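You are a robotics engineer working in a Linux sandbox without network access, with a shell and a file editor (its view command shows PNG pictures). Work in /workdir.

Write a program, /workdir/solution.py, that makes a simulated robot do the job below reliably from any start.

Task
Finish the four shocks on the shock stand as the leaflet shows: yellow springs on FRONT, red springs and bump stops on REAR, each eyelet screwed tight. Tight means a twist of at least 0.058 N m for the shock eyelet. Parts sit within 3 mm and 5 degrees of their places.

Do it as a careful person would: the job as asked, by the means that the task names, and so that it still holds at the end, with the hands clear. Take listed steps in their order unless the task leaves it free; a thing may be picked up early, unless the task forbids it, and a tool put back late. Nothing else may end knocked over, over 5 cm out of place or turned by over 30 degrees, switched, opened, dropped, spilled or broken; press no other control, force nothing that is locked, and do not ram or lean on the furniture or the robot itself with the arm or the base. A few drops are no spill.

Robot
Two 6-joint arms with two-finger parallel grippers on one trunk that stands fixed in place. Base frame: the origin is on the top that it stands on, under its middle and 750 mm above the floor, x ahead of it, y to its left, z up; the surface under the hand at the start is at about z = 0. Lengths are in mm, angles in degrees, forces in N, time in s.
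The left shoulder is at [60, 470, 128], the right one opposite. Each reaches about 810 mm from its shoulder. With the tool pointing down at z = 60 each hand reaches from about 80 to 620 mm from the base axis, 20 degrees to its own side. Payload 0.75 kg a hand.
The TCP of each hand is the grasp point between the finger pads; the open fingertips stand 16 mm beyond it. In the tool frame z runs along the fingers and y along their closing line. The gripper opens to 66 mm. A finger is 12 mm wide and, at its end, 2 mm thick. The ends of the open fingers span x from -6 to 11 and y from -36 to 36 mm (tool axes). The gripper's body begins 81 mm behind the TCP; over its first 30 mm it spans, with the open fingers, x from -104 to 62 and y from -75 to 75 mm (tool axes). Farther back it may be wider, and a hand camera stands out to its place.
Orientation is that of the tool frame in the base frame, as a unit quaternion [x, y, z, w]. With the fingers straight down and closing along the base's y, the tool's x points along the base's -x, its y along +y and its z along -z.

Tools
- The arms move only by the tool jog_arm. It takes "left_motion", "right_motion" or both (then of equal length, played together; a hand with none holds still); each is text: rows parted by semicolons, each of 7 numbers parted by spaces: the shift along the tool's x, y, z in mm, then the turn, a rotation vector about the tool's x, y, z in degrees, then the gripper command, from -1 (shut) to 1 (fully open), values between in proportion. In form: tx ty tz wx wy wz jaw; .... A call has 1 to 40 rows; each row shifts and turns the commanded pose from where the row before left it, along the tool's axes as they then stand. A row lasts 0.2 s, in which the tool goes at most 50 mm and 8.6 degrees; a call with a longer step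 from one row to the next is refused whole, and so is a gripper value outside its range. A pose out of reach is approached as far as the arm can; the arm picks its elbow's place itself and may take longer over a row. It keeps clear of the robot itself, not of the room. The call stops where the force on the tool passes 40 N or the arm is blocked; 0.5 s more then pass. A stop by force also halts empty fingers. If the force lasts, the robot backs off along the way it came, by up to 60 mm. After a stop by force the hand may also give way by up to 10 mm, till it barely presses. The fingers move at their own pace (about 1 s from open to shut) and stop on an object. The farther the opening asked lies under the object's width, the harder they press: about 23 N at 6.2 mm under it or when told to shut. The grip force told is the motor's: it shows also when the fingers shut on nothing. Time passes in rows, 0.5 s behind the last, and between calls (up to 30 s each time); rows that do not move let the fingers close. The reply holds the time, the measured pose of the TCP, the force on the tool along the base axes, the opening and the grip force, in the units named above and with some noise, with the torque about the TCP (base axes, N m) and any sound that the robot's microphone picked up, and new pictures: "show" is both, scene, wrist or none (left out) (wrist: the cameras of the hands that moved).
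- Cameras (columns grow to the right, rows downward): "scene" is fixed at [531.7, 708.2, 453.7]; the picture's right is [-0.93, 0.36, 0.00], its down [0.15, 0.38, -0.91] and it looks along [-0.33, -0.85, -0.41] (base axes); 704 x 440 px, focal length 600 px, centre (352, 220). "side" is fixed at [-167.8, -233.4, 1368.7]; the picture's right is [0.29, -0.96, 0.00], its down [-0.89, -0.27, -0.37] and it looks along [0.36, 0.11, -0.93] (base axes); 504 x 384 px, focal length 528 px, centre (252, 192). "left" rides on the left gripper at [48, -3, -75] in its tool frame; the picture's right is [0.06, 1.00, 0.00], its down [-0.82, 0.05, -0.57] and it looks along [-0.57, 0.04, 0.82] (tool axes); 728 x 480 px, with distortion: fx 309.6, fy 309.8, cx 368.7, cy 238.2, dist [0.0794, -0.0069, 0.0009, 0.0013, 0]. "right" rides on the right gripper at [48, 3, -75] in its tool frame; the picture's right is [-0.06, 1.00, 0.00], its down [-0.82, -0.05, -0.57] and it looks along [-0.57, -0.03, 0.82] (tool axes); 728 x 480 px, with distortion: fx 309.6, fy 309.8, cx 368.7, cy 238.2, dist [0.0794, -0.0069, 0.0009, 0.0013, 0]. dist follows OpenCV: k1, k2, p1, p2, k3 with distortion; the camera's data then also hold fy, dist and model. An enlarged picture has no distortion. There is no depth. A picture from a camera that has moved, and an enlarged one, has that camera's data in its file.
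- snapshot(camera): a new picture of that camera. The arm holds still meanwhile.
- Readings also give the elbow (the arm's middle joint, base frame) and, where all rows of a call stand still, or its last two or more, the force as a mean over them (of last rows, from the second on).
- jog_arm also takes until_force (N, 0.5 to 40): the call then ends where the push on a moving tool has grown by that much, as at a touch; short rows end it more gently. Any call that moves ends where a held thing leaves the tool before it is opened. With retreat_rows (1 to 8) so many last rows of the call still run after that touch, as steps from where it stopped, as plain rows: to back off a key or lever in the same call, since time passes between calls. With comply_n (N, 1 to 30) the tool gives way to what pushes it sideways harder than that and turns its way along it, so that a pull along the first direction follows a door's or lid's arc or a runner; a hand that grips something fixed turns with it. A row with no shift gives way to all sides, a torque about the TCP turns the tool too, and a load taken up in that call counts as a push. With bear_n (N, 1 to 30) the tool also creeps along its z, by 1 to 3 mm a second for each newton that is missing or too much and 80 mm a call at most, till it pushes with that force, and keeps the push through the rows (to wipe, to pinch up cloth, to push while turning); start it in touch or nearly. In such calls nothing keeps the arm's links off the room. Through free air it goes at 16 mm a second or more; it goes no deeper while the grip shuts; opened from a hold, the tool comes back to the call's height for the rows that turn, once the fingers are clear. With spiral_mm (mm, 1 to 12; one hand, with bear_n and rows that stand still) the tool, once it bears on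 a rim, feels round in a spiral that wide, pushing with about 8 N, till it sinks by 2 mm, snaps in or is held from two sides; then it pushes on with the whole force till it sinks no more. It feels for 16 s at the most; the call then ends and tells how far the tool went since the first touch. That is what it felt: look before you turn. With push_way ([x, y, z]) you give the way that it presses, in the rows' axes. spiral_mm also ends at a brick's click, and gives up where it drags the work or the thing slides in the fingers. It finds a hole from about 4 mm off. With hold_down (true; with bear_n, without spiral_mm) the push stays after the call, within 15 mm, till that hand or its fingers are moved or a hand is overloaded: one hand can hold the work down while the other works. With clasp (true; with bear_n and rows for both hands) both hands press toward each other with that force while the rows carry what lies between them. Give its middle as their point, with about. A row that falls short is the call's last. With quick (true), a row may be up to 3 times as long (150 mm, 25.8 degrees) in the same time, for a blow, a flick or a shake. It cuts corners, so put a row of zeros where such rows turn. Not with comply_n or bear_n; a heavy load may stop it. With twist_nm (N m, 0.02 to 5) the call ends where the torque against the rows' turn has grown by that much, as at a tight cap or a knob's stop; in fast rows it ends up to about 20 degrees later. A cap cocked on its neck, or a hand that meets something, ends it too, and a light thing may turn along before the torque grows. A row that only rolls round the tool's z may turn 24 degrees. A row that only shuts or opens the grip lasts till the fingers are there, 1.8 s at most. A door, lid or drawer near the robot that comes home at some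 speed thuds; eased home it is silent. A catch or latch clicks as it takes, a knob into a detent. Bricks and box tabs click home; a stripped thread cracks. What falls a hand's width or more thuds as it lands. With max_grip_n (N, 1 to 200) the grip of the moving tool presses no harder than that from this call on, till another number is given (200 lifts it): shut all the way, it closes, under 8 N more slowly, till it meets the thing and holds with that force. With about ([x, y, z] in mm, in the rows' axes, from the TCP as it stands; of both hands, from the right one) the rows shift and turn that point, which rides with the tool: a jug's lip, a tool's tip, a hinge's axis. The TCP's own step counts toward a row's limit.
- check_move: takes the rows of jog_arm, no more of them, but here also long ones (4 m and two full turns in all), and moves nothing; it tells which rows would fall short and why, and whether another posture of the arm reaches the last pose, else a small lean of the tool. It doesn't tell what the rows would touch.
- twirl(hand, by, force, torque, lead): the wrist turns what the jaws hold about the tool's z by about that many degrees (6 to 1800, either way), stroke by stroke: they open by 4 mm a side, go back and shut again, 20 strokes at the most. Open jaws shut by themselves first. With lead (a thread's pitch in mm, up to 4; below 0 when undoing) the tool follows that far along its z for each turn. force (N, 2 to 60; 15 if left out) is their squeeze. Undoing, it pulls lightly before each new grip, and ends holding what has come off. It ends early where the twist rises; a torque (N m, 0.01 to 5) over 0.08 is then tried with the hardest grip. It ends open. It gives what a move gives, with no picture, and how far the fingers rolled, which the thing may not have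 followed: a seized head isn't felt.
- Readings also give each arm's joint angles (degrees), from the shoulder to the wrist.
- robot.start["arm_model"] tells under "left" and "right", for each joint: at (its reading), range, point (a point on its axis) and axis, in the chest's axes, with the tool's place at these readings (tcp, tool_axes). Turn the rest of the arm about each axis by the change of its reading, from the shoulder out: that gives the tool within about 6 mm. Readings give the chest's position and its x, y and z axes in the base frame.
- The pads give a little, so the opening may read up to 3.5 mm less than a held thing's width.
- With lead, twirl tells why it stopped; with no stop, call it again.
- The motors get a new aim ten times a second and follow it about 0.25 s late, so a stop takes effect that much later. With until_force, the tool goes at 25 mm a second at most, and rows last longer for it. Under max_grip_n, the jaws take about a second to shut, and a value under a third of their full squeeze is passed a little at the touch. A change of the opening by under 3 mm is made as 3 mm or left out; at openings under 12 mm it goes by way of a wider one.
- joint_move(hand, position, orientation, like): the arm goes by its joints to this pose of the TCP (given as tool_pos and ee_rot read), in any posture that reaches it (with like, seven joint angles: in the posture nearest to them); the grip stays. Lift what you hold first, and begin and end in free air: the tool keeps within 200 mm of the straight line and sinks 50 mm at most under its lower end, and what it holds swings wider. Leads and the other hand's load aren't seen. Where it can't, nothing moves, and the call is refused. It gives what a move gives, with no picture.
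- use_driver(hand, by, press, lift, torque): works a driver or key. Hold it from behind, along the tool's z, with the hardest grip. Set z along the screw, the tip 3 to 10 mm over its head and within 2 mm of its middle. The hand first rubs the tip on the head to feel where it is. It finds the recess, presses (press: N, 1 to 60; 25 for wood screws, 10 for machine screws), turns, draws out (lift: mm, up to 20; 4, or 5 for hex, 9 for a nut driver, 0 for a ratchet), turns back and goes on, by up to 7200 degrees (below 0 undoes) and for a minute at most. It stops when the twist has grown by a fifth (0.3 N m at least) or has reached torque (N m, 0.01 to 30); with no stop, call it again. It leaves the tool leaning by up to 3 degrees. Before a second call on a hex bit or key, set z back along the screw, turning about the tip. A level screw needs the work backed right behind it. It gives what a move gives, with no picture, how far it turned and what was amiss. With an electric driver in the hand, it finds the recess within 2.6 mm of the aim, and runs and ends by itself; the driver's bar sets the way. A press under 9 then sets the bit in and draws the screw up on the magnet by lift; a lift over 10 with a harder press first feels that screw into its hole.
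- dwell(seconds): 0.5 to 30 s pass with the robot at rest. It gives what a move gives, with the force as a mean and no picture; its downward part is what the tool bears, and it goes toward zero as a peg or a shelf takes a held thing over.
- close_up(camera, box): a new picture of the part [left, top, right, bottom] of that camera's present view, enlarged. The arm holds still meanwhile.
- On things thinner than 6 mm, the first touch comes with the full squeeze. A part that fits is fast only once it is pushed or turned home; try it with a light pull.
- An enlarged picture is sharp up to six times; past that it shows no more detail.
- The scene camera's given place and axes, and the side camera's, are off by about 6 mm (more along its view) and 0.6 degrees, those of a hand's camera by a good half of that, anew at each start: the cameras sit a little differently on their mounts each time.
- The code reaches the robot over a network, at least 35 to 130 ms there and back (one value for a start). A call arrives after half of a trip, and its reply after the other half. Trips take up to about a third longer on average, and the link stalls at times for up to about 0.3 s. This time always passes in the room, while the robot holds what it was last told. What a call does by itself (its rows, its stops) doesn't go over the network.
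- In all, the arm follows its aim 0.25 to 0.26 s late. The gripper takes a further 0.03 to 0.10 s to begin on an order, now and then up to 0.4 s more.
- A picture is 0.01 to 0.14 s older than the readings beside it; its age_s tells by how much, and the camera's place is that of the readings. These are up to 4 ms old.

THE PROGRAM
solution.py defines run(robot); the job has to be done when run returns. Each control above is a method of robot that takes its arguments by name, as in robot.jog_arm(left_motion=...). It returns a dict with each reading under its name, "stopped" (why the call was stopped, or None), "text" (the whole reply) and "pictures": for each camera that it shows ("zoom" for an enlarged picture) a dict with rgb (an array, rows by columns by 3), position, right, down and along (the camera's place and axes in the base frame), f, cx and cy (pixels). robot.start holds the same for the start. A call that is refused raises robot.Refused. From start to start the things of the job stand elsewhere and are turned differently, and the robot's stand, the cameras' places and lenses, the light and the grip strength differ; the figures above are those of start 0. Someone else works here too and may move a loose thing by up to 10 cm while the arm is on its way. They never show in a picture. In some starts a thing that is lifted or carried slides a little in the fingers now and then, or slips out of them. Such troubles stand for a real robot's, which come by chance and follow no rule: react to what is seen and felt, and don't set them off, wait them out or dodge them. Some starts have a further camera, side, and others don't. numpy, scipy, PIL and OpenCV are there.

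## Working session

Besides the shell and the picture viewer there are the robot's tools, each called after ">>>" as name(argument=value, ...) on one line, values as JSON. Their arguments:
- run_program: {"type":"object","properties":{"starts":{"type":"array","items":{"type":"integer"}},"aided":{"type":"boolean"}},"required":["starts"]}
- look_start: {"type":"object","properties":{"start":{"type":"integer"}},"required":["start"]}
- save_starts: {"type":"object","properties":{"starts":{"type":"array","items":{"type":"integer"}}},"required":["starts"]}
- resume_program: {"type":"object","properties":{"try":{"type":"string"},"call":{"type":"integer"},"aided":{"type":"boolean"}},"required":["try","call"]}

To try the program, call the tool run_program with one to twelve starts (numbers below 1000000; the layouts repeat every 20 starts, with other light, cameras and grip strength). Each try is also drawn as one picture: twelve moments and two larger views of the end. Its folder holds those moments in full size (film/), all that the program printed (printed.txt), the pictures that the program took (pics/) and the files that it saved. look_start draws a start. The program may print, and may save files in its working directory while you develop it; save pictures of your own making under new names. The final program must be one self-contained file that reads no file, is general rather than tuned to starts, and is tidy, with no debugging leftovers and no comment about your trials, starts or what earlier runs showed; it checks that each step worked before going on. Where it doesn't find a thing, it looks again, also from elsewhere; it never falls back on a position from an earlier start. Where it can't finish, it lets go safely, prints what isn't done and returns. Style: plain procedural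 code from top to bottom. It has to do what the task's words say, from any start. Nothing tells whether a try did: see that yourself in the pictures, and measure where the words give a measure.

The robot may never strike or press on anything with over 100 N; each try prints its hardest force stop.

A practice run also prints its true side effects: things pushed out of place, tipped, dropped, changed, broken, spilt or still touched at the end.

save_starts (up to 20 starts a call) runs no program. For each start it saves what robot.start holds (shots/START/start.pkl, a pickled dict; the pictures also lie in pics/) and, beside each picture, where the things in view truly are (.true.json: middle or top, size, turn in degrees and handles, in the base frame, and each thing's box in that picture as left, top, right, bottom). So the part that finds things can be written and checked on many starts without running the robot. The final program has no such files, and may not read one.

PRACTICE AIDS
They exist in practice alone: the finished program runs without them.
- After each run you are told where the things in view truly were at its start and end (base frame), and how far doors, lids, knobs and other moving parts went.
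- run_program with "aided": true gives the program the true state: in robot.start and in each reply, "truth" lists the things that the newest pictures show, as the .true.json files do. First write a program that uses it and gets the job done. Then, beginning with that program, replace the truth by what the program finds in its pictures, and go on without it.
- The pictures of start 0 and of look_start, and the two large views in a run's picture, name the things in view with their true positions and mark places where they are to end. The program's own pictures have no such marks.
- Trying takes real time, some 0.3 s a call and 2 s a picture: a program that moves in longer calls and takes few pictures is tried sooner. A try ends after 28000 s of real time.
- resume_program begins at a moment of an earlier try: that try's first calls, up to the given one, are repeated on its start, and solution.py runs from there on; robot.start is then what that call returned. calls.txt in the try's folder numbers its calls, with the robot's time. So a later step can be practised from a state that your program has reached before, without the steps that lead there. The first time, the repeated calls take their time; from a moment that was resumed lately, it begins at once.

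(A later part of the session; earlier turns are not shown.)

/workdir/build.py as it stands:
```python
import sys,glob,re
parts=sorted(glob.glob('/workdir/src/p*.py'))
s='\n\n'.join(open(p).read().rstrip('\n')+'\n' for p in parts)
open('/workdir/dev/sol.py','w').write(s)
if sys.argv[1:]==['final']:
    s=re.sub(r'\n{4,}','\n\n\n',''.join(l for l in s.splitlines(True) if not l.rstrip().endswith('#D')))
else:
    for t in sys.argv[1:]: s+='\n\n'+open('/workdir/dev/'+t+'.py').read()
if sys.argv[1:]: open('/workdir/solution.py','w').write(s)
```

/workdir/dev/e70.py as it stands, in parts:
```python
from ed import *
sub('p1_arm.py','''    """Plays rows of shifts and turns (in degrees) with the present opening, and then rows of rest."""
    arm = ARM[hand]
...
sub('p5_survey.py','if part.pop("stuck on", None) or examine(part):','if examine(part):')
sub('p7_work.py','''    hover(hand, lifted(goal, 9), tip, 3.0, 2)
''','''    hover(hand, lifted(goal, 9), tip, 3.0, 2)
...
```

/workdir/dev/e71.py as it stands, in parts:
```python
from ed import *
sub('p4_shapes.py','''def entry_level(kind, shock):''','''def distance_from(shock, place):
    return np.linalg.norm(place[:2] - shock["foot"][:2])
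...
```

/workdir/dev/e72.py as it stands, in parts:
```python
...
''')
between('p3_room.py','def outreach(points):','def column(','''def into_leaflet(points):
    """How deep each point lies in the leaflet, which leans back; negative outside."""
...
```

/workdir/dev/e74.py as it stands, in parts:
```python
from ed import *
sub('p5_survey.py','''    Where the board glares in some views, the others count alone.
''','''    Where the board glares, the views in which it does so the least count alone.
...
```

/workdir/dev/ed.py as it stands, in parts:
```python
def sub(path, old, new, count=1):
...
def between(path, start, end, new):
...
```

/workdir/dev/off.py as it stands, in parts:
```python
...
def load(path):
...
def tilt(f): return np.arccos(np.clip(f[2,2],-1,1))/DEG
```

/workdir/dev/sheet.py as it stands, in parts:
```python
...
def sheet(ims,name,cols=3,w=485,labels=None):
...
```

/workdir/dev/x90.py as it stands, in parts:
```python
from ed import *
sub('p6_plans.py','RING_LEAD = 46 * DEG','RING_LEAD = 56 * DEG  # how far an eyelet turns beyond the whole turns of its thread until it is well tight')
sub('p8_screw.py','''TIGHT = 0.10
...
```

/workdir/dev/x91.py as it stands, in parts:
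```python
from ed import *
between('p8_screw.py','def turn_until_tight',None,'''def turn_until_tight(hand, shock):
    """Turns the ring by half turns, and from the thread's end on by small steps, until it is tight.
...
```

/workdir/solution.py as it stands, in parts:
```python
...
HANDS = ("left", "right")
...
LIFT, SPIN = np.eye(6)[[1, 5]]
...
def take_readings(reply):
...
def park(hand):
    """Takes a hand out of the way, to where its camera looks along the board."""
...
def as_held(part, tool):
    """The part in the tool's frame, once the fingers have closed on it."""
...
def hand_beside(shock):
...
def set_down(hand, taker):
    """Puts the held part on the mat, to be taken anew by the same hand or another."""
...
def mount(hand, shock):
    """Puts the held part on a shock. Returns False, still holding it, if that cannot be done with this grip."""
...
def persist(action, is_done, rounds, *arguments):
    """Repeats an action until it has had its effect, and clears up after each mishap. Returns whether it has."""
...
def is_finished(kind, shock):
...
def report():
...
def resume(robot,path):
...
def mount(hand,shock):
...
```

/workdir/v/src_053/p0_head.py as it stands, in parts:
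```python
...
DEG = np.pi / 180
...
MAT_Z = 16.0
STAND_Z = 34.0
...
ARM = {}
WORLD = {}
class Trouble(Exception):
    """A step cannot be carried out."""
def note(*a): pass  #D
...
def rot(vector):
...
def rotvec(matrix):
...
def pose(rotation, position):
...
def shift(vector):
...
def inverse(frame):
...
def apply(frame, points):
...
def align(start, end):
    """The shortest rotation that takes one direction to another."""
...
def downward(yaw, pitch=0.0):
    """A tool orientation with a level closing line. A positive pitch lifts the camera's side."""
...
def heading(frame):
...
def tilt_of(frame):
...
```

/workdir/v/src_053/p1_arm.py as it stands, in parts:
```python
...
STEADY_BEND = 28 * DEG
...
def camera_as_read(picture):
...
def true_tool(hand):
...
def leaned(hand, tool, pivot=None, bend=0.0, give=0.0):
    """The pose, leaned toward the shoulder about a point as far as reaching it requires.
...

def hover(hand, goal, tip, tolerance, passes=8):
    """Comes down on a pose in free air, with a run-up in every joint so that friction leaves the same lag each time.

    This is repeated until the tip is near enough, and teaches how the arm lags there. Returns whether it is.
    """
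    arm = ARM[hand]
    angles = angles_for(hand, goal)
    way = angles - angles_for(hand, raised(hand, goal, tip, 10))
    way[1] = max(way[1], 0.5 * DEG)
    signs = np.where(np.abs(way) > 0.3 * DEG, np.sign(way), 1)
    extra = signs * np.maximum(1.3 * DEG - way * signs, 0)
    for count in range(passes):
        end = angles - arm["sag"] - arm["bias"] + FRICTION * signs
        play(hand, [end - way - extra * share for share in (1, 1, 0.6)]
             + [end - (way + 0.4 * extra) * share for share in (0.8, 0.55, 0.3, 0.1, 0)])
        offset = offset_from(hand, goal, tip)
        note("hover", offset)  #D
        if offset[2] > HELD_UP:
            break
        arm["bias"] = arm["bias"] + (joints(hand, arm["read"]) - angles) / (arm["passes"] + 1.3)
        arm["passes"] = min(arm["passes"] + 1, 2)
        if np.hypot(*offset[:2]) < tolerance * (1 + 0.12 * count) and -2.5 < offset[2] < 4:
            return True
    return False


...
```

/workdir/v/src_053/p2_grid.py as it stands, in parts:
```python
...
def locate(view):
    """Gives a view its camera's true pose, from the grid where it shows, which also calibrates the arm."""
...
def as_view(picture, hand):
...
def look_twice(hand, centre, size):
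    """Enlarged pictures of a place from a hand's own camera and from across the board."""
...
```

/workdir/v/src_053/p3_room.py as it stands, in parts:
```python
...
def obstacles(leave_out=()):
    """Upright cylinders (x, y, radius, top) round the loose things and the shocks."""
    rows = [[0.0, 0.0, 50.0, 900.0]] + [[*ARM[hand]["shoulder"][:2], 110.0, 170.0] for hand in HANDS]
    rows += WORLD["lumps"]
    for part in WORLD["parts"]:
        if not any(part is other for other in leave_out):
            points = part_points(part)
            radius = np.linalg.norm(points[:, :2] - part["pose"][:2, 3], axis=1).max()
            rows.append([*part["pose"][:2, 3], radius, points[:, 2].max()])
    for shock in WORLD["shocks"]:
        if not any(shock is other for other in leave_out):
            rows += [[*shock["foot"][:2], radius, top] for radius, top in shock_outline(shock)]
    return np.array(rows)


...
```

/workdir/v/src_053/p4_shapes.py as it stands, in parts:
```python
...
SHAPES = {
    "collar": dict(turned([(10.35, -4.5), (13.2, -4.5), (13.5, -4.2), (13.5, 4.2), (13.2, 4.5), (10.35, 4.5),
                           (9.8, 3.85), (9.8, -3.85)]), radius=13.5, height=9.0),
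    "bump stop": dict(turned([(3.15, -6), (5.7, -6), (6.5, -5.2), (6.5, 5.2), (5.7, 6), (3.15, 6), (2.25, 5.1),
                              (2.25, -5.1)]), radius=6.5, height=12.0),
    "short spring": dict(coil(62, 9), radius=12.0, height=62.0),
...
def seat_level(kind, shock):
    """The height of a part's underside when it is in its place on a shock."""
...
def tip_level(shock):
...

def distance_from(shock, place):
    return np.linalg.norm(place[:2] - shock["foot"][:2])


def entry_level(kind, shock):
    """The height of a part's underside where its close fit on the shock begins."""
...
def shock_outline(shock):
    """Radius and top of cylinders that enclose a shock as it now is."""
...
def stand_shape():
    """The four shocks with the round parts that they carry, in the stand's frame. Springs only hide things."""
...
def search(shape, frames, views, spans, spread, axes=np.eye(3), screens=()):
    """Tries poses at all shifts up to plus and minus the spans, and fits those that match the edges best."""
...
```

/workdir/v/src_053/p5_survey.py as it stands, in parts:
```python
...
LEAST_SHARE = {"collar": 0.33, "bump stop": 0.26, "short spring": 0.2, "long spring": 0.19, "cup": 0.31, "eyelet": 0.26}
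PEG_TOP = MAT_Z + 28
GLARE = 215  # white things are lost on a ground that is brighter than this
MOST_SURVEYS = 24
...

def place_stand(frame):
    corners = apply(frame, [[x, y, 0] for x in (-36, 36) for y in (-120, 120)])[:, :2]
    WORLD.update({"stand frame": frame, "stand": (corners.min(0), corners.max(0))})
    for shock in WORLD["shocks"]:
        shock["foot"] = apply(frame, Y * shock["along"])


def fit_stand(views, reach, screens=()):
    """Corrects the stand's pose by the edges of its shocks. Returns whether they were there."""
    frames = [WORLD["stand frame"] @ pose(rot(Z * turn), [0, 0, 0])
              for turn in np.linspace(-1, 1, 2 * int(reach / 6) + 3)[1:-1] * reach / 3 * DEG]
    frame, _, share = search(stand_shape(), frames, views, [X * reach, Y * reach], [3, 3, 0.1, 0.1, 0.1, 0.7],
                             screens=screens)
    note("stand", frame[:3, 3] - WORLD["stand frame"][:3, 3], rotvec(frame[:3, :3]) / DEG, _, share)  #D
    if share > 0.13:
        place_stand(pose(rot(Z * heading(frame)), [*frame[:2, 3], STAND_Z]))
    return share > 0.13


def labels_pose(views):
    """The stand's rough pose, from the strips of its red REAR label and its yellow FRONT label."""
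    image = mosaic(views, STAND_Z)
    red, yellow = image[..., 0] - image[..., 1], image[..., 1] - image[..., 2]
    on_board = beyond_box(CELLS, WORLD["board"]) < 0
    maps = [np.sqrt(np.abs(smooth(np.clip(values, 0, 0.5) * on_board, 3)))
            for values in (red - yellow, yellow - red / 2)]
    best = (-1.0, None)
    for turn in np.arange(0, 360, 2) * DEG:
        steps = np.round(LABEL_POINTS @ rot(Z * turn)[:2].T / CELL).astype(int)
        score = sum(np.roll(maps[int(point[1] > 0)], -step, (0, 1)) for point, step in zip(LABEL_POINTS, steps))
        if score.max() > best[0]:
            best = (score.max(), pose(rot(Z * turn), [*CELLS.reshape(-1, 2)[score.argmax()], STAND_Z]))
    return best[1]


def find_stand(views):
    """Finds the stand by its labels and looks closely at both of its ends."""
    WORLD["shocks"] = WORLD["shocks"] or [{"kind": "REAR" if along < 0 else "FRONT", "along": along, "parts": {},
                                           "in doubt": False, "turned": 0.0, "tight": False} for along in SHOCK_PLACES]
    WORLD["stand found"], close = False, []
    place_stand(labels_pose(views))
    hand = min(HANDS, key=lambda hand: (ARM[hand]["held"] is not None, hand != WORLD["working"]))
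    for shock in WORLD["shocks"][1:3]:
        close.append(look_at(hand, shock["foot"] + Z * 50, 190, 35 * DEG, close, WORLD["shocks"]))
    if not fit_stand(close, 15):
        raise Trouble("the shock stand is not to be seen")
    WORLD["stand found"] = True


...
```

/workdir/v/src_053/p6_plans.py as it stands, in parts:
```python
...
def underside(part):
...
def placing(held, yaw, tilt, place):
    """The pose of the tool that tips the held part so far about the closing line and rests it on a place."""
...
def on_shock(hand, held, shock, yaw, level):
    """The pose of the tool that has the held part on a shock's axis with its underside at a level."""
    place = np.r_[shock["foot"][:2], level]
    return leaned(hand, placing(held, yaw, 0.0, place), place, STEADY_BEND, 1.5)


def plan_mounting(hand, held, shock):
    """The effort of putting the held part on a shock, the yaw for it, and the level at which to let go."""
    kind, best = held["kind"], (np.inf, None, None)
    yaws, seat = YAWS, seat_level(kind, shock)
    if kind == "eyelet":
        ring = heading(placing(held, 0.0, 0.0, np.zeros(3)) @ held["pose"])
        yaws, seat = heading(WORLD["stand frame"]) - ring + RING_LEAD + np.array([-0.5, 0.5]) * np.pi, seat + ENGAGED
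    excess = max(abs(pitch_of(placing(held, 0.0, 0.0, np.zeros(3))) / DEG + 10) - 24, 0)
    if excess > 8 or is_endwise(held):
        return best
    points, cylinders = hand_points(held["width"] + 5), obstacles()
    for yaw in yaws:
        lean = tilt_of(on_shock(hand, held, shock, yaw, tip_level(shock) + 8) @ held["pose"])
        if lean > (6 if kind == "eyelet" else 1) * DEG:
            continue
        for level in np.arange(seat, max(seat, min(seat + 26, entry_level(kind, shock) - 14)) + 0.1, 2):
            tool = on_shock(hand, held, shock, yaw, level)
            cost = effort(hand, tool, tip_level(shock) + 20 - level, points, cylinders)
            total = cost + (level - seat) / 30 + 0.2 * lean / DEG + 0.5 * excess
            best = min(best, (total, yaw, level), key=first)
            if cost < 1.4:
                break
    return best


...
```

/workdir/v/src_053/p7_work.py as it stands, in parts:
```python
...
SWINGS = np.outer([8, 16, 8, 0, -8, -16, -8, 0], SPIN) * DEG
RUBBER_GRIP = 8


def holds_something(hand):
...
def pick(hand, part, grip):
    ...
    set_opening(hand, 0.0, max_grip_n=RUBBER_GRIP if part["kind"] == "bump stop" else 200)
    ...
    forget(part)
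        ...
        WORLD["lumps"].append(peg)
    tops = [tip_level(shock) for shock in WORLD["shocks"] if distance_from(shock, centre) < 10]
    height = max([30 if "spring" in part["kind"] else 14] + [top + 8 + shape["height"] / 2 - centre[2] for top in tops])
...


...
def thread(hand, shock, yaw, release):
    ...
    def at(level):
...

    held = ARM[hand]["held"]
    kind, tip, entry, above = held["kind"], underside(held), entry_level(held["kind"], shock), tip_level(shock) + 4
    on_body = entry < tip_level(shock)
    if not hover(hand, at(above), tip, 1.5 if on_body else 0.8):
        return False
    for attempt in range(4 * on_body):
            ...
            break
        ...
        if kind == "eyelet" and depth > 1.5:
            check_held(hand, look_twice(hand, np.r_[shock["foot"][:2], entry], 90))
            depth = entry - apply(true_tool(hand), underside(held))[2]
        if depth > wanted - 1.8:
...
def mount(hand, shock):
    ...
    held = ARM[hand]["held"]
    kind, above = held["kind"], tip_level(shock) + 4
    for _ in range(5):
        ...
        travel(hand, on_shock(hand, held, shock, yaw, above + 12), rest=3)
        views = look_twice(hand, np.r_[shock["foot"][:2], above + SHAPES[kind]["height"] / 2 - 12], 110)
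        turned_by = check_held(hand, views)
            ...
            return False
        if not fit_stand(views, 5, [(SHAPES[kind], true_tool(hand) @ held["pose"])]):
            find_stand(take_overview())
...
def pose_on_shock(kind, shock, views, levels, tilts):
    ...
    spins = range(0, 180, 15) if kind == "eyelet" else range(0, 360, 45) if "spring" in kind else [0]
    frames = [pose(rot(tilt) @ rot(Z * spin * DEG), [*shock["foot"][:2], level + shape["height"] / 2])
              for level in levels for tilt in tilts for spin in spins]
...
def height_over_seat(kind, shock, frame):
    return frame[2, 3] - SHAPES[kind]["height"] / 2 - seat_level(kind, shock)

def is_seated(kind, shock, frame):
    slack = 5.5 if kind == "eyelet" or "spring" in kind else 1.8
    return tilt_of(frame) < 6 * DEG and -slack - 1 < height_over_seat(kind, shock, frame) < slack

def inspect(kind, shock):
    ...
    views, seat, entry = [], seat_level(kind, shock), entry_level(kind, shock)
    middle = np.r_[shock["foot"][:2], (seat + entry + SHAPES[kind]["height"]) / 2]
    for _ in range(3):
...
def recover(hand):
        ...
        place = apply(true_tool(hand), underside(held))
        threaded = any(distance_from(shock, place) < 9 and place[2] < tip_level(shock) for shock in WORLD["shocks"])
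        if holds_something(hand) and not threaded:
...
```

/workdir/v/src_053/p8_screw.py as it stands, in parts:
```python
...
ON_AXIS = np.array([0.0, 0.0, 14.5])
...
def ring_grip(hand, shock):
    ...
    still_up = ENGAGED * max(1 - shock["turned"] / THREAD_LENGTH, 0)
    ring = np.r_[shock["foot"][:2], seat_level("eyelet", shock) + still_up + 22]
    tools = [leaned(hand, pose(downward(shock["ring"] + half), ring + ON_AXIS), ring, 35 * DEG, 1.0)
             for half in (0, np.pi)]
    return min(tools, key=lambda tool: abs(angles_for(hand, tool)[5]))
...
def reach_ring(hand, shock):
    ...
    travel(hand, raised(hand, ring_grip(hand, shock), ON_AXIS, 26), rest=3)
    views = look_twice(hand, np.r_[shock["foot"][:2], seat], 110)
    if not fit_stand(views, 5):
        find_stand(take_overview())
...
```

```bash
cd /workdir/dev && cat > x92.py <<'EOF'
from ed import *
# a part that has come down onto the shaft is not pulled off it again
sub('p1_arm.py','''def hover(hand, goal, tip, tolerance, passes=8):
    """Comes down on a pose in free air, with a run-up in every joint so that friction leaves the same lag each time.

    This is repeated until the tip is near enough, and teaches how the arm lags there. Returns whether it is.
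    """''','''def hover(hand, goal, tip, tolerance, passes=8, caught=np.inf):
    """Comes down on a pose in free air, with a run-up in every joint so that friction leaves the same lag each time.

    This is repeated until the tip is near enough, and teaches how the arm lags there. Returns whether it is.
    A tip that has dropped so far below the pose that it is caught there is not pulled up again.
    """''')
sub('p1_arm.py','''        if np.hypot(*offset[:2]) < tolerance * (1 + 0.12 * count) and -2.5 < offset[2] < 4:
            return True''','''        aside = np.hypot(*offset[:2])
        if aside < tolerance * (1 + 0.12 * count) and -2.5 < offset[2] < 4 or aside < 3 and offset[2] < -caught:
            return True''')
sub('p7_work.py','''    kind, tip, entry, above = held["kind"], underside(held), entry_level(held["kind"], shock), tip_level(shock) + 4
    on_body = entry < tip_level(shock)
    if not hover(hand, at(above), tip, 1.5 if on_body else 0.8):
        return False''','''    kind, tip, entry = held["kind"], underside(held), entry_level(held["kind"], shock)
    on_body, above = entry < tip_level(shock), tip_level(shock) + OVER_TIP
    if not hover(hand, at(above), tip, 1.5 if on_body else 0.8, caught=above - entry + 1.5):
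        return False''')
sub('p7_work.py','RUBBER_GRIP = 8\n','RUBBER_GRIP = 8\nOVER_TIP = 5.0\n')
sub('p7_work.py','kind, above = held["kind"], tip_level(shock) + 4','kind, above = held["kind"], tip_level(shock) + OVER_TIP')
# places on a shock follow the stand's pose
sub('p4_shapes.py','''def distance_from(shock, place):
    return np.linalg.norm(place[:2] - shock["foot"][:2])
''','''def on_axis(shock, level):
    """The point at a level on a shock's axis. Levels are the heights that things have while the stand is flat."""
    return apply(WORLD["stand frame"], [0, shock["along"], level - STAND_Z])


def axis_pose(shock, level):
    return pose(align(Z, WORLD["stand frame"][:3, 2]), on_axis(shock, level))


def level_of(place):
    return apply(inverse(WORLD["stand frame"]), place)[2] + STAND_Z


def lean_of(frame):
    """The angle between a pose's z and the shocks' axes."""
    return tilt_of(inverse(WORLD["stand frame"]) @ frame)


def distance_from(shock, place):
    return np.linalg.norm(place - on_axis(shock, level_of(place)))
''')
sub('p3_room.py','''rows += [[*shock["foot"][:2], radius, top] for radius, top in shock_outline(shock)]''',
    '''rows += [np.insert(on_axis(shock, top), 2, radius) for radius, top in shock_outline(shock)]''')
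sub('p6_plans.py','''    place = np.r_[shock["foot"][:2], level]
    return leaned(hand, placing(held, yaw, 0.0, place), place, STEADY_BEND, 1.5)''','''    tool = axis_pose(shock, level) @ placing(held, yaw, 0.0, np.zeros(3))
    return leaned(hand, tool, on_axis(shock, level), STEADY_BEND, 1.5)''')
sub('p6_plans.py','lean = tilt_of(on_shock(','lean = lean_of(on_shock(')
sub('p7_work.py','''    tops = [tip_level(shock) for shock in WORLD["shocks"] if distance_from(shock, centre) < 10]''',
    '''    tops = [on_axis(shock, tip_level(shock))[2] for shock in WORLD["shocks"] if distance_from(shock, centre) < 10]''')
sub('p7_work.py','''look_twice(hand, np.r_[shock["foot"][:2], entry], 90))
            depth = entry - apply(true_tool(hand), underside(held))[2]''','''look_twice(hand, on_axis(shock, entry), 90))
            depth = entry - level_of(apply(true_tool(hand), underside(held)))''')
sub('p7_work.py','''np.r_[shock["foot"][:2], above + SHAPES[kind]["height"] / 2 - 12]''','''on_axis(shock, above + SHAPES[kind]["height"] / 2 - 12)''')
sub('p7_work.py','''    frames = [pose(rot(tilt) @ rot(Z * spin * DEG), [*shock["foot"][:2], level + shape["height"] / 2])''',
    '''    frames = [axis_pose(shock, level + shape["height"] / 2) @ pose(rot(tilt) @ rot(Z * spin * DEG), [0, 0, 0])''')
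sub('p7_work.py','return frame[2, 3] - SHAPES[kind]["height"] / 2','return level_of(frame[:3, 3]) - SHAPES[kind]["height"] / 2')
sub('p7_work.py','return tilt_of(frame) < 6 * DEG and','return lean_of(frame) < 6 * DEG and')
sub('p7_work.py','''np.r_[shock["foot"][:2], (seat + entry + SHAPES[kind]["height"]) / 2]''','''on_axis(shock, (seat + entry + SHAPES[kind]["height"]) / 2)''')
sub('p7_work.py','''        threaded = any(distance_from(shock, place) < 9 and place[2] < tip_level(shock) for shock in WORLD["shocks"])''',
    '''        threaded = any(distance_from(shock, place) < 9 and level_of(place) < tip_level(shock)
                       for shock in WORLD["shocks"])''')
sub('p8_screw.py','''    ring = np.r_[shock["foot"][:2], seat_level("eyelet", shock) + still_up + 22]
    tools = [leaned(hand, pose(downward(shock["ring"] + half), ring + ON_AXIS), ring, 35 * DEG, 1.0)
''','''    ring = axis_pose(shock, seat_level("eyelet", shock) + still_up + 22)
    tools = [leaned(hand, ring @ pose(downward(shock["ring"] + half), ON_AXIS), ring[:3, 3], 35 * DEG, 1.0)
''')
sub('p8_screw.py','np.r_[shock["foot"][:2], seat]','on_axis(shock, seat)')
s=open('/workdir/src/p8_screw.py').read().replace('ON_AXIS','MID_PADS'); open('/workdir/src/p8_screw.py','w').write(s)
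between('p5_survey.py','def place_stand','def labels_pose','''def place_stand(frame):
    if tilt_of(frame) < 0.7 * DEG and abs(frame[2, 3] - STAND_Z) < 1.5:
        frame = pose(rot(Z * heading(frame)), [*frame[:2, 3], STAND_Z])
    corners = apply(frame, [[x, y, 0] for x in (-36, 36) for y in (-120, 120)])[:, :2]
    WORLD.update({"stand frame": frame, "stand": (corners.min(0), corners.max(0))})
    for shock in WORLD["shocks"]:
        shock["foot"] = on_axis(shock, STAND_Z)


def stand_fit(views, reach, perches, slack, screens=()):
    """The best fit of the shocks' edges near the stand's pose, with so much slack in its height and tilt."""
    turns = np.linspace(-1, 1, 2 * int(reach / 6) + 3)[1:-1] * reach / 3 * DEG
    frames = [WORLD["stand frame"] @ pose(rot(Z * turn), [0, 0, 0]) @ perch for turn in turns for perch in perches]
    spread = [3, 3, slack, slack, slack, 0.7 + slack / 2]
    fit = search(stand_shape(), frames, views, [X * reach, Y * reach], spread, screens=screens)
    note("stand", fit[0][:3, 3] - WORLD["stand frame"][:3, 3], rotvec(fit[0][:3, :3]) / DEG, fit[1], fit[2])  #D
    return fit


def fit_stand(views, screens=()):
    """Corrects the stand's pose by the edges of its shocks. Returns whether they were there."""
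    frame, _, share = stand_fit(views, 5, [np.eye(4)], 0.1, screens)
    if share > STAND_SHARE:
        place_stand(frame)
    return share > STAND_SHARE


''')
sub('p5_survey.py','''    if not fit_stand(close, 15):
        raise Trouble("the shock stand is not to be seen")
''','''    flat, perched = stand_fit(close, 15, [np.eye(4)], 0.1), stand_fit(close, 15, PERCHES, 2.0)
    frame, _, share = perched if perched[2] > flat[2] + 0.04 else flat
    if share < STAND_SHARE:
        raise Trouble("the shock stand is not to be seen")
    place_stand(frame)
''')
sub('p5_survey.py','''def find_stand(views):
    """Finds the stand by its labels and looks closely at both of its ends."""''','''def find_stand(views):
    """Finds the stand by its labels, and looks closely whether it sits flat or rides on the stops at its corners."""''')
sub('p5_survey.py','PEG_TOP = MAT_Z + 28\n','''STAND_SHARE = 0.16
PERCHES = [pose(rot(np.array([pitch, roll, 0]) * DEG), Z * rise) for rise in (4, 7)
           for pitch in (-2, 0, 2) for roll in (-6, -3, 0, 3, 6)]
PEG_TOP = MAT_Z + 28
''')
sub('p7_work.py','fit_stand(views, 5, [','fit_stand(views, [')
sub('p8_screw.py','fit_stand(views, 5)','fit_stand(views)')
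EOF
python3 x92.py && cd .. && python3 dev/lint.py && python3 build.py && cat > dev/t91.py <<'EOF'
from off import *
import os
sol.note=lambda *a: print('   ',*[np.round(x,2) if not isinstance(x,str) else x for x in a])
def pic(run,n):
    f=glob.glob('/workdir/runs/%s/pics/%03d_*.png'%(run,n))[0]; j=json.load(open(f[:-4]+'.json')); j['rgb']=np.array(Image.open(f).convert('RGB')); return j,os.path.basename(f)[:-4].split('_')[1]
def zoomview(run,n):
    j,hand=pic(run,n-1); j.setdefault('cx',368.7)
    ARM[hand]['read']=camera_as_read(j)@inverse(ARM[hand]['mount']); v=locate(as_view(j,hand)); z=as_view(pic(run,n)[0],hand)
    return dict(z,camera=v['camera']@inverse(camera_as_read(v))@camera_as_read(z))
def test(run,pk,ns,base):
    load('/workdir/runs/%s/%s'%(run,base)); f0=WORLD['stand frame']; load('/workdir/runs/%s/%s'%(run,pk)); place_stand(f0)
    vs=[zoomview(run,n) for n in ns]; t=time.time(); print(run,ns)
    flat=stand_fit(vs,15,[np.eye(4)],0.1); p=stand_fit(vs,15,PERCHES,2.0); print('   time %.1f'%(time.time()-t),'perched tilt %.2f z %.2f'%(tilt(p[0]),p[0][2,3]))
    WORLD['stand frame']=p[0]; print('   collars',[np.round(on_axis(s,50.5),1).tolist() for s in WORLD['shocks']])
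if __name__=='__main__':
    test('053_start1014','screw-28.pkl',(847,850),'eyelet-28.pkl')
    test('053_start1014','screw-28.pkl',(899,902),'eyelet-28.pkl')
    test('053_start1014','screw-28.pkl',(804,806),'eyelet-28.pkl')
    test('042_start434','collar84.pkl',(248,251),'collar-84.pkl')
EOF
python3 dev/t91.py
```

```text
unused top ['run']
2250 lines
053_start1014 (847, 850)
    stand [-4.59 -1.49 -0.02] [-0.04  0.00 -2.92] -101.9 0.15
    stand [-4.50 -2.83  4.10] [-1.76  0.12 -2.26] 286.04 0.35
   time 51.0 perched tilt 1.76 z 38.10
   collars [[342.3, -56.2, 57.2], [344.5, -0.2, 55.5], [346.7, 55.7, 53.7], [349.0, 111.6, 52.0]]
053_start1014 (899, 902)
    stand [-4.63 -1.59 -0.01] [-0.01  0.00 -2.95] -119.85 0.14
    stand [-4.47 -2.80  4.05] [-1.76  0.17 -2.29] 277.44 0.34
   time 50.7 perched tilt 1.77 z 38.05
   collars [[342.3, -56.1, 57.1], [344.6, -0.2, 55.4], [346.8, 55.7, 53.7], [349.0, 111.7, 52.0]]
053_start1014 (804, 806)
    stand [-3.44  0.97  0.00] [-0.01  0.00 -2.78] -104.72 0.13
    stand [-4.66 -2.72  3.80] [-1.76  0.20 -2.36] 210.52 0.33
   time 40.1 perched tilt 1.77 z 37.80
   collars [[342.0, -56.1, 56.9], [344.3, -0.1, 55.2], [346.7, 55.8, 53.4], [349.0, 111.7, 51.7]]Traceback (most recent call last):
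  File "/workdir/dev/t91.py", line 19, in <module>
    test('042_start434','collar84.pkl',(248,251),'collar-84.pkl')
    ~~~~^^^^^^^^^^^^^^^^^^^^^^^^^^^^^^^^^^^^^^^^^^^^^^^^^^^^^^^^^
  File "/workdir/dev/t91.py", line 11, in test
    load('/workdir/runs/%s/%s'%(run,base)); f0=WORLD['stand frame']; load('/workdir/runs/%s/%s'%(run,pk)); place_stand(f0)
                                                                     ~~~~^^^^^^^^^^^^^^^^^^^^^^^^^^^^^^^^
  File "/workdir/dev/off.py", line 8, in load
    x=pickle.load(open(path,'rb')); ARM.update(x[0]['ARM']); WORLD.clear(); WORLD.update(x[0]['WORLD']); return x[1:]
                  ~~~~^^^^^^^^^^^
FileNotFoundError: [Errno 2] No such file or directory: '/workdir/runs/042_start434/collar84.pkl'
```

```bash
cd /workdir/dev && cat > x93.py <<'EOF'
from ed import *
sub('p5_survey.py','''    flat, perched = stand_fit(close, 15, [np.eye(4)], 0.1), stand_fit(close, 15, PERCHES, 2.0)
    frame, _, share = perched if perched[2] > flat[2] + 0.04 else flat
''','''    frame, _, share = stand_fit(close, 15, [np.eye(4)], 0.1)
    if share < 2 * STAND_SHARE:
        perched = stand_fit(close, 15, PERCHES, 2.0)
        if perched[2] > share + 0.04:
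            frame, _, share = perched
''')
sub('p5_survey.py','''PERCHES = [pose(rot(np.array([pitch, roll, 0]) * DEG), Z * rise) for rise in (4, 7)
           for pitch in (-2, 0, 2) for roll in (-6, -3, 0, 3, 6)]
''','''PERCHES = [pose(rot(np.array([pitch, roll, 0]) * DEG), Z * 5) for pitch in (-2, 0, 2) for roll in (-6, -3, 0, 3, 6)]
''')
EOF
python3 x93.py; cd ..; python3 build.py; ls runs/042_start434/*.pkl; grep -n "checkpoint" runs/042_start434/log.txt | head -8; for r in runs/053_start10*; do grep -m1 " stand " $r/log.txt | awk '{printf "%s ", $NF}'; done; for r in runs/049_start*; do grep -m1 " stand " $r/log.txt | awk '{printf "%s ", $NF}'; done
```

```text
runs/042_start434/collar-28.pkl
runs/042_start434/collar-84.pkl
runs/042_start434/collar28.pkl
runs/042_start434/views1.pkl
3:  50  117 == checkpoint collar-84
26:  83  172 == checkpoint collar-28
43: 112  208 == checkpoint collar28
0.36 0.34 0.35 0.31 0.33 0.31 0.33 0.38 0.34 0.36 0.37 0.31 0.34 0.34 0.32 0.34 0.35 0.35 0.30 0.35 0.36 0.33 0.31 0.37 
```

```bash
cd /workdir/dev && python3 - <<'EOF'
from ed import *
sub('p5_survey.py','    if share < 2 * STAND_SHARE:\n','    if share < GOOD_STAND_SHARE:\n')
sub('p5_survey.py','STAND_SHARE = 0.16\n','LEAST_STAND_SHARE = 0.16\nGOOD_STAND_SHARE = 0.28\n')
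s=open('/workdir/src/p5_survey.py').read().replace('> STAND_SHARE','> LEAST_STAND_SHARE').replace('< STAND_SHARE','< LEAST_STAND_SHARE'); open('/workdir/src/p5_survey.py','w').write(s)
EOF
cd .. && python3 dev/lint.py && python3 build.py && cat > dev/t92.py <<'EOF'
from t91 import *
k=int(sys.argv[1])
if k==0: test('042_start434','collar28.pkl',(248,251),'collar-84.pkl')
if k==1: test('053_start1014','screw-28.pkl',(847,850),'eyelet-28.pkl')
if k==2: test('053_start1014','eyelet-28.pkl',(785,787),'eyelet-28.pkl')
EOF
for k in 0 1 2; do python3 dev/t92.py $k > /tmp/t92_$k.txt 2>&1 & done; wait; cat /tmp/t92_*.txt; nproc
```

```text
unused top ['run']
2253 lines
042_start434 (248, 251)
    stand [ 5.99 -9.41  0.00] [-0.01  0.00  1.58] -322.23 0.04
    stand [-5.37 14.84  7.28] [-2.52 -2.20  3.49] -256.12 0.08
   time 19.4 perched tilt 3.35 z 41.28
   collars [[349.2, -38.2, 61.5], [345.8, 17.7, 59.0], [342.4, 73.5, 56.5], [339.1, 129.3, 54.0]]
053_start1014 (847, 850)
    stand [-4.59 -1.49 -0.02] [-0.04  0.00 -2.92] -101.9 0.15
    stand [-4.52 -2.82  4.10] [-1.75  0.15 -2.25] 285.77 0.35
   time 48.0 perched tilt 1.76 z 38.10
   collars [[342.3, -56.2, 57.2], [344.5, -0.2, 55.4], [346.7, 55.7, 53.7], [348.9, 111.6, 52.0]]
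053_start1014 (785, 787)
    stand [ 0.13  0.25 -0.00] [ 0.00  0.01 -0.02] 193.91 0.35
    stand [ 0.05  0.58  1.61] [ 0.09 -0.15 -0.23] -9.74 0.19
   time 39.4 perched tilt 0.17 z 35.61
   collars [[349.8, -53.4, 52.0], [350.0, 2.6, 52.1], [350.2, 58.6, 52.2], [350.4, 114.6, 52.2]]
2
```

```bash
cd /workdir/dev && python3 - <<'EOF'
from ed import *
sub('p5_survey.py','''PERCHES = [pose(rot(np.array([pitch, roll, 0]) * DEG), Z * 5) for pitch in (-2, 0, 2) for roll in (-6, -3, 0, 3, 6)]
''','''PERCHES = [pose(rot(np.array([pitch, roll, 0]) * DEG), Z * rise)
           for pitch, roll, rise in product((-2, 0, 2), (-6, -3, 0, 3, 6), (2, 4.5, 7))]
''')
EOF
cd .. && python3 build.py && sed -n '43,75p' runs/042_start434/log.txt | cut -c1-150; python3 - <<'EOF'
import sys; sys.path.insert(0,'dev')
from sheet import sheet
p='runs/042_start434/pics/'
sheet([p+'248_zoom.png',p+'251_zoom.png'],'v/s434.png',cols=2,w=560)
EOF
```

```text
 112  208 == checkpoint collar28
 118  218 examine collar [ 255.40   11.17   20.50] [ 255.07   12.07   20.30] 0.28 1.69 0.56
 118  228 grip left 3.23 -135.00 0.00 False
 123  235 last look [-0.10 -0.11  0.04] 139.86 0.59
 124  236 hover [ 1.03 -0.87 -0.01]
 125  237 hover [-0.46  0.37 -2.61]
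 126  238 hover [-0.18  0.30 -1.01]
 127  239 nudge [ 0.27 -0.12  1.89] [ 0.00  0.68  0.81 -0.00 -1.62  0.00] [ 0.03 -0.17 -0.07 -0.01  0.14  0.03] [ 0.60 -1.60  1.70] 38.90
 128  239 nudge [ 0.29  0.32  1.69] [ 0.00  0.00  0.00 -0.06  0.06  0.00] [-0.03  0.02  0.01  0.18  0.03 -0.07] [-0.80  2.10 -0.20] 38.90
 129  240 nudge [ 0.29  0.22  1.79] [ 0.00  0.00  0.00 -0.11 -0.05  0.00] [-0.00  0.01 -0.04  0.11  0.08 -0.00] [-0.10  2.40 -0.70] 38.90
 130  241 shut [ 0.18  0.35  1.90] 26.00
 131  242 nudge [-0.12  0.29 -3.70] [ 0.00 -0.88 -0.89 -0.07  1.64  0.00] [ 0.02  0.54 -0.21 -0.04  0.14  0.05] [ 0.50 -1.30 -2.30] 26.00
 131  242 mount collar 28.00 285.00 2.00 1.37 45.11
 136  252 held [ 0.16 -0.11 -0.11] [ 0.23 -0.14  0.01] (157.20 0.51) (165.14 0.53)
 136  252 stand [-0.15 -0.19 -0.05] [-0.01  0.02  0.01] 339.66 0.38
 137  254 hover [ 0.35 -0.20 -2.53]
 138  256 hover [ 0.15 -0.60  1.07]
 139  258 nudge [-0.03 -0.10  1.00] [ 0.00  0.00  2.31  0.03 -2.14  0.00] [-0.02 -0.02 -0.16  0.05  0.15 -0.04] [ 2.70 -4.30  2.20] 26.00
 140  259 nudge [-0.20 -0.20  1.49] [ 0.00  0.00  2.50 -0.01 -2.58  0.00] [ 0.01 -0.05 -0.19 -0.06  0.18  0.15] [ 1.10 -2.80  0.90] 26.00
 141  260 nudge [ 0.62 -0.59  0.28] [ 0.00  0.38  1.96  0.04 -2.17  0.00] [ 0.01  0.17 -0.34  0.04  0.15 -0.01] [ 0.70 -1.10  2.60] 26.00
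 142  262 nudge [ 0.40 -0.50  2.57] [ 0.00  0.00  2.37 -0.07 -2.49  0.00] [-0.05 -0.01 -0.48  0.14  0.38 -0.08] [ 1.30 -1.70  2.10] 26.00
 143  265 !! jog_arm stopped in row 7 (left hand): the held thing left the tool; the commanded pose is now the measured one
 143  265 TROUBLE the left arm was stopped: stopped in row 7 (left hand): the held thing left the tool; the commanded pose is now the measured one
 144  267 set down [ 330.00  210.00   16.00] 330.00 0.00 0.32 1.20
 145  272 !! jog_arm stopped in row 6 (left hand): the held thing left the tool; the commanded pose is now the measured one
 145  272 TROUBLE the left arm was stopped: stopped in row 6 (left hand): the held thing left the tool; the commanded pose is now the measured one
 151  278 on shock collar [-0.02  0.03  1.20] [-0.05 -0.03 -0.00] -40.57 0.03
 154  282 on shock collar [-0.01  0.03  1.27] [-0.04 -0.04  0.00] -83.97 0.03
 157  288 on shock collar [-0.04  0.04  1.32] [ 0.03  0.03 -0.00] -127.41 0.03
 157  292 on shock collar [ 0.36 -0.24 37.32] [ 15.21   3.20   3.65] -92.86 0.09
 157  292 TROUBLE the collar is not on the shock
 164  304 examine collar [ 252.35   82.36   20.50] [ 252.00   80.00   20.33] 0.45 1.72 0.57
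 164  307 grip left 2.87 -90.00 0.00 False
```

View /workdir/v/s434.png

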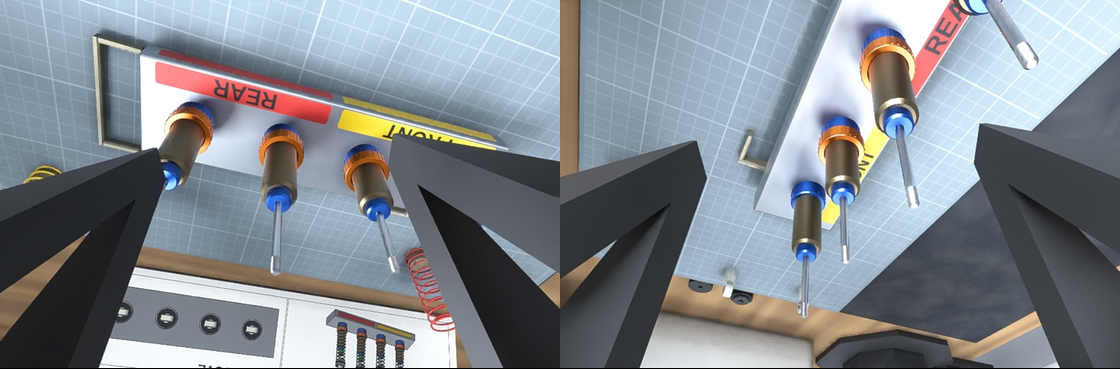

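```bash
cd /workdir && cat > dev/t93.py <<'EOF'
from t91 import *
load('/workdir/runs/042_start434/collar28.pkl'); place_stand(shift([0,28,0])@WORLD['stand frame'])
vs=[zoomview('042_start434',n) for n in (248,251)]; t=time.time()
stand_fit(vs,15,[np.eye(4)],0.1); p=stand_fit(vs,15,PERCHES,2.0); print(time.time()-t,tilt(p[0]),p[0][2,3])
EOF
python3 dev/t93.py
```

```text
    stand [-13.13  -2.00  -0.00] [ 0.02 -0.01  1.93] -118.11 0.15
    stand [-11.62  -2.30   4.45] [ 2.23  0.08  2.73] 311.13 0.34
21.265608549118042 2.2326363553722106 38.448346974451546
```

```bash
cd /workdir && cat > dev/e83.py <<'EOF'
# resume 053_start1014@734: stand perched, eyelet in the left hand; later hovers are made to end too low
_hover=hover; LOW=[0]
def hover(hand,goal,tip,tolerance,passes=8,caught=np.inf):
    ok=_hover(hand,goal,tip,tolerance,passes,caught)
    if ok and caught<20:
        LOW[0]+=1
        if LOW[0]>1:
            note('!! LOW'); ARM[hand]['bias']=ARM[hand]['bias']-LIFT*(10/np.linalg.norm((goal[:3,3]-ARM[hand]['shoulder'])[:2])); ARM[hand]['passes']=0
            ok=_hover(hand,goal,tip,tolerance,passes,caught)
    return ok
def run(robot):
    try:
        resume(robot,'053_start1014/eyelet-28.pkl'); CALLS[0]=734; take_readings(robot.start)
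        for h in HANDS: ARM[h].update({'aim':ARM[h]['read'],'in step':False,'outlook':None,'residual':None})
        WORLD['working']='left'; shock=WORLD['shocks'][1]
        WORLD['parts']=[p for p in WORLD['parts'] if p['pose'][1,3]>0]
        tool=true_tool('left'); part={'kind':'eyelet','pose':pose(rot(Z*heading(tool)),on_axis(shock,tip_level(shock)+5.9+SHAPES['eyelet']['height']/2)+[0,0.9,0])}
        ARM['left'].update(held=as_held(part,tool),opening=0.0); note(ARM['left']['held'],len(WORLD['parts']))
        if not mount('left',shock): set_down('left',hand_beside(shock))
        for shock in WORLD['shocks']:
            if not persist(advance,lambda:is_finished('eyelet',shock),5,'eyelet',shock): break
        persist(lambda: park(WORLD["working"]), lambda: WORLD["working"] is None, 3); report()
    except Exception: note(traceback.format_exc()); print(traceback.format_exc(-3))
EOF
python3 build.py hooks e83 && python3 -m py_compile solution.py
```

```text
(no output)
```

>>> resume_program(try="053_start1014", call=734)

```text
start 1014: the program ran to its end; ended at 2155 s after 369 calls; force stops 0; side effects: none; picture: runs/054_start1014/film.png
truly, at the start (base frame, mm): preload collar middle [252.0, 75.0, 21.0], turned -64.0 degrees; short spring middle [430.0, 243.0, 47.0], turned -90.0 degrees; spring cup middle [371.0, 352.0, 6.0], turned -82.0 degrees; preload collar middle [176.0, -277.0, 5.0], turned -38.0 degrees; short spring middle [430.0, -135.0, 47.0], turned -90.0 degrees; spring cup middle [505.0, -293.0, 6.0], turned -36.0 degrees; preload collar middle [255.0, 7.0, 21.0], turned -132.0 degrees; long spring middle [430.0, 185.0, 54.0], turned -90.0 degrees; spring cup middle [322.0, 364.0, 6.0], turned 17.0 degrees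; bump stop middle [430.0, 301.0, 22.0], turned -90.0 degrees; preload collar middle [176.0, -216.0, 5.0], turned 156.0 degrees; long spring middle [412.0, -208.0, 54.0], turned -15.0 degrees; spring cup middle [453.0, -339.0, 6.0], turned 176.0 degrees; shock eyelet middle [270.0, 301.0, 30.0], turned -90.0 degrees; shock eyelet middle [255.0, -245.0, 21.0], turned 56.0 degrees; shock eyelet middle [350.0, 301.0, 30.0], turned -90.0 degrees
truly, at the end (base frame, mm): preload collar middle [349.0, 109.0, 52.0], turned -22.0 degrees; short spring middle [350.0, 109.0, 87.0], turned -64.0 degrees; spring cup middle [349.0, 55.0, 123.0], turned -44.0 degrees; preload collar middle [344.0, -59.0, 57.0], turned -118.0 degrees; short spring middle [348.0, 53.0, 89.0], turned -156.0 degrees; spring cup middle [346.0, -1.0, 138.0], turned 94.0 degrees; preload collar middle [348.0, 53.0, 53.0], turned -73.0 degrees; long spring middle [346.0, -2.0, 98.0], turned -109.0 degrees; spring cup middle [350.0, 111.0, 121.0], turned 9.0 degrees; bump stop middle [346.0, -1.0, 113.0], turned -83.0 degrees; preload collar middle [346.0, -3.0, 55.0], turned 34.0 degrees; long spring middle [344.0, -57.0, 99.0], turned -3.0 degrees; spring cup middle [345.0, -56.0, 140.0], turned -37.0 degrees; bump stop middle [344.0, -57.0, 114.0], turned -148.0 degrees; shock eyelet middle [349.0, 56.0, 143.0], turned -92.0 degrees; shock eyelet middle [347.0, 0.0, 159.0], turned -97.0 degrees
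The eyelet of the inner REAR shock is tight at 0.18 N m, its ring 5 degrees off the stand's line.
The eyelet of the inner FRONT shock is tight at 0.13 N m, its ring 1 degrees off the stand's line.
The eyelet of the outer FRONT shock is tight at 0.14 N m, its ring 0 degrees off the stand's line.
All four shocks are finished.
```

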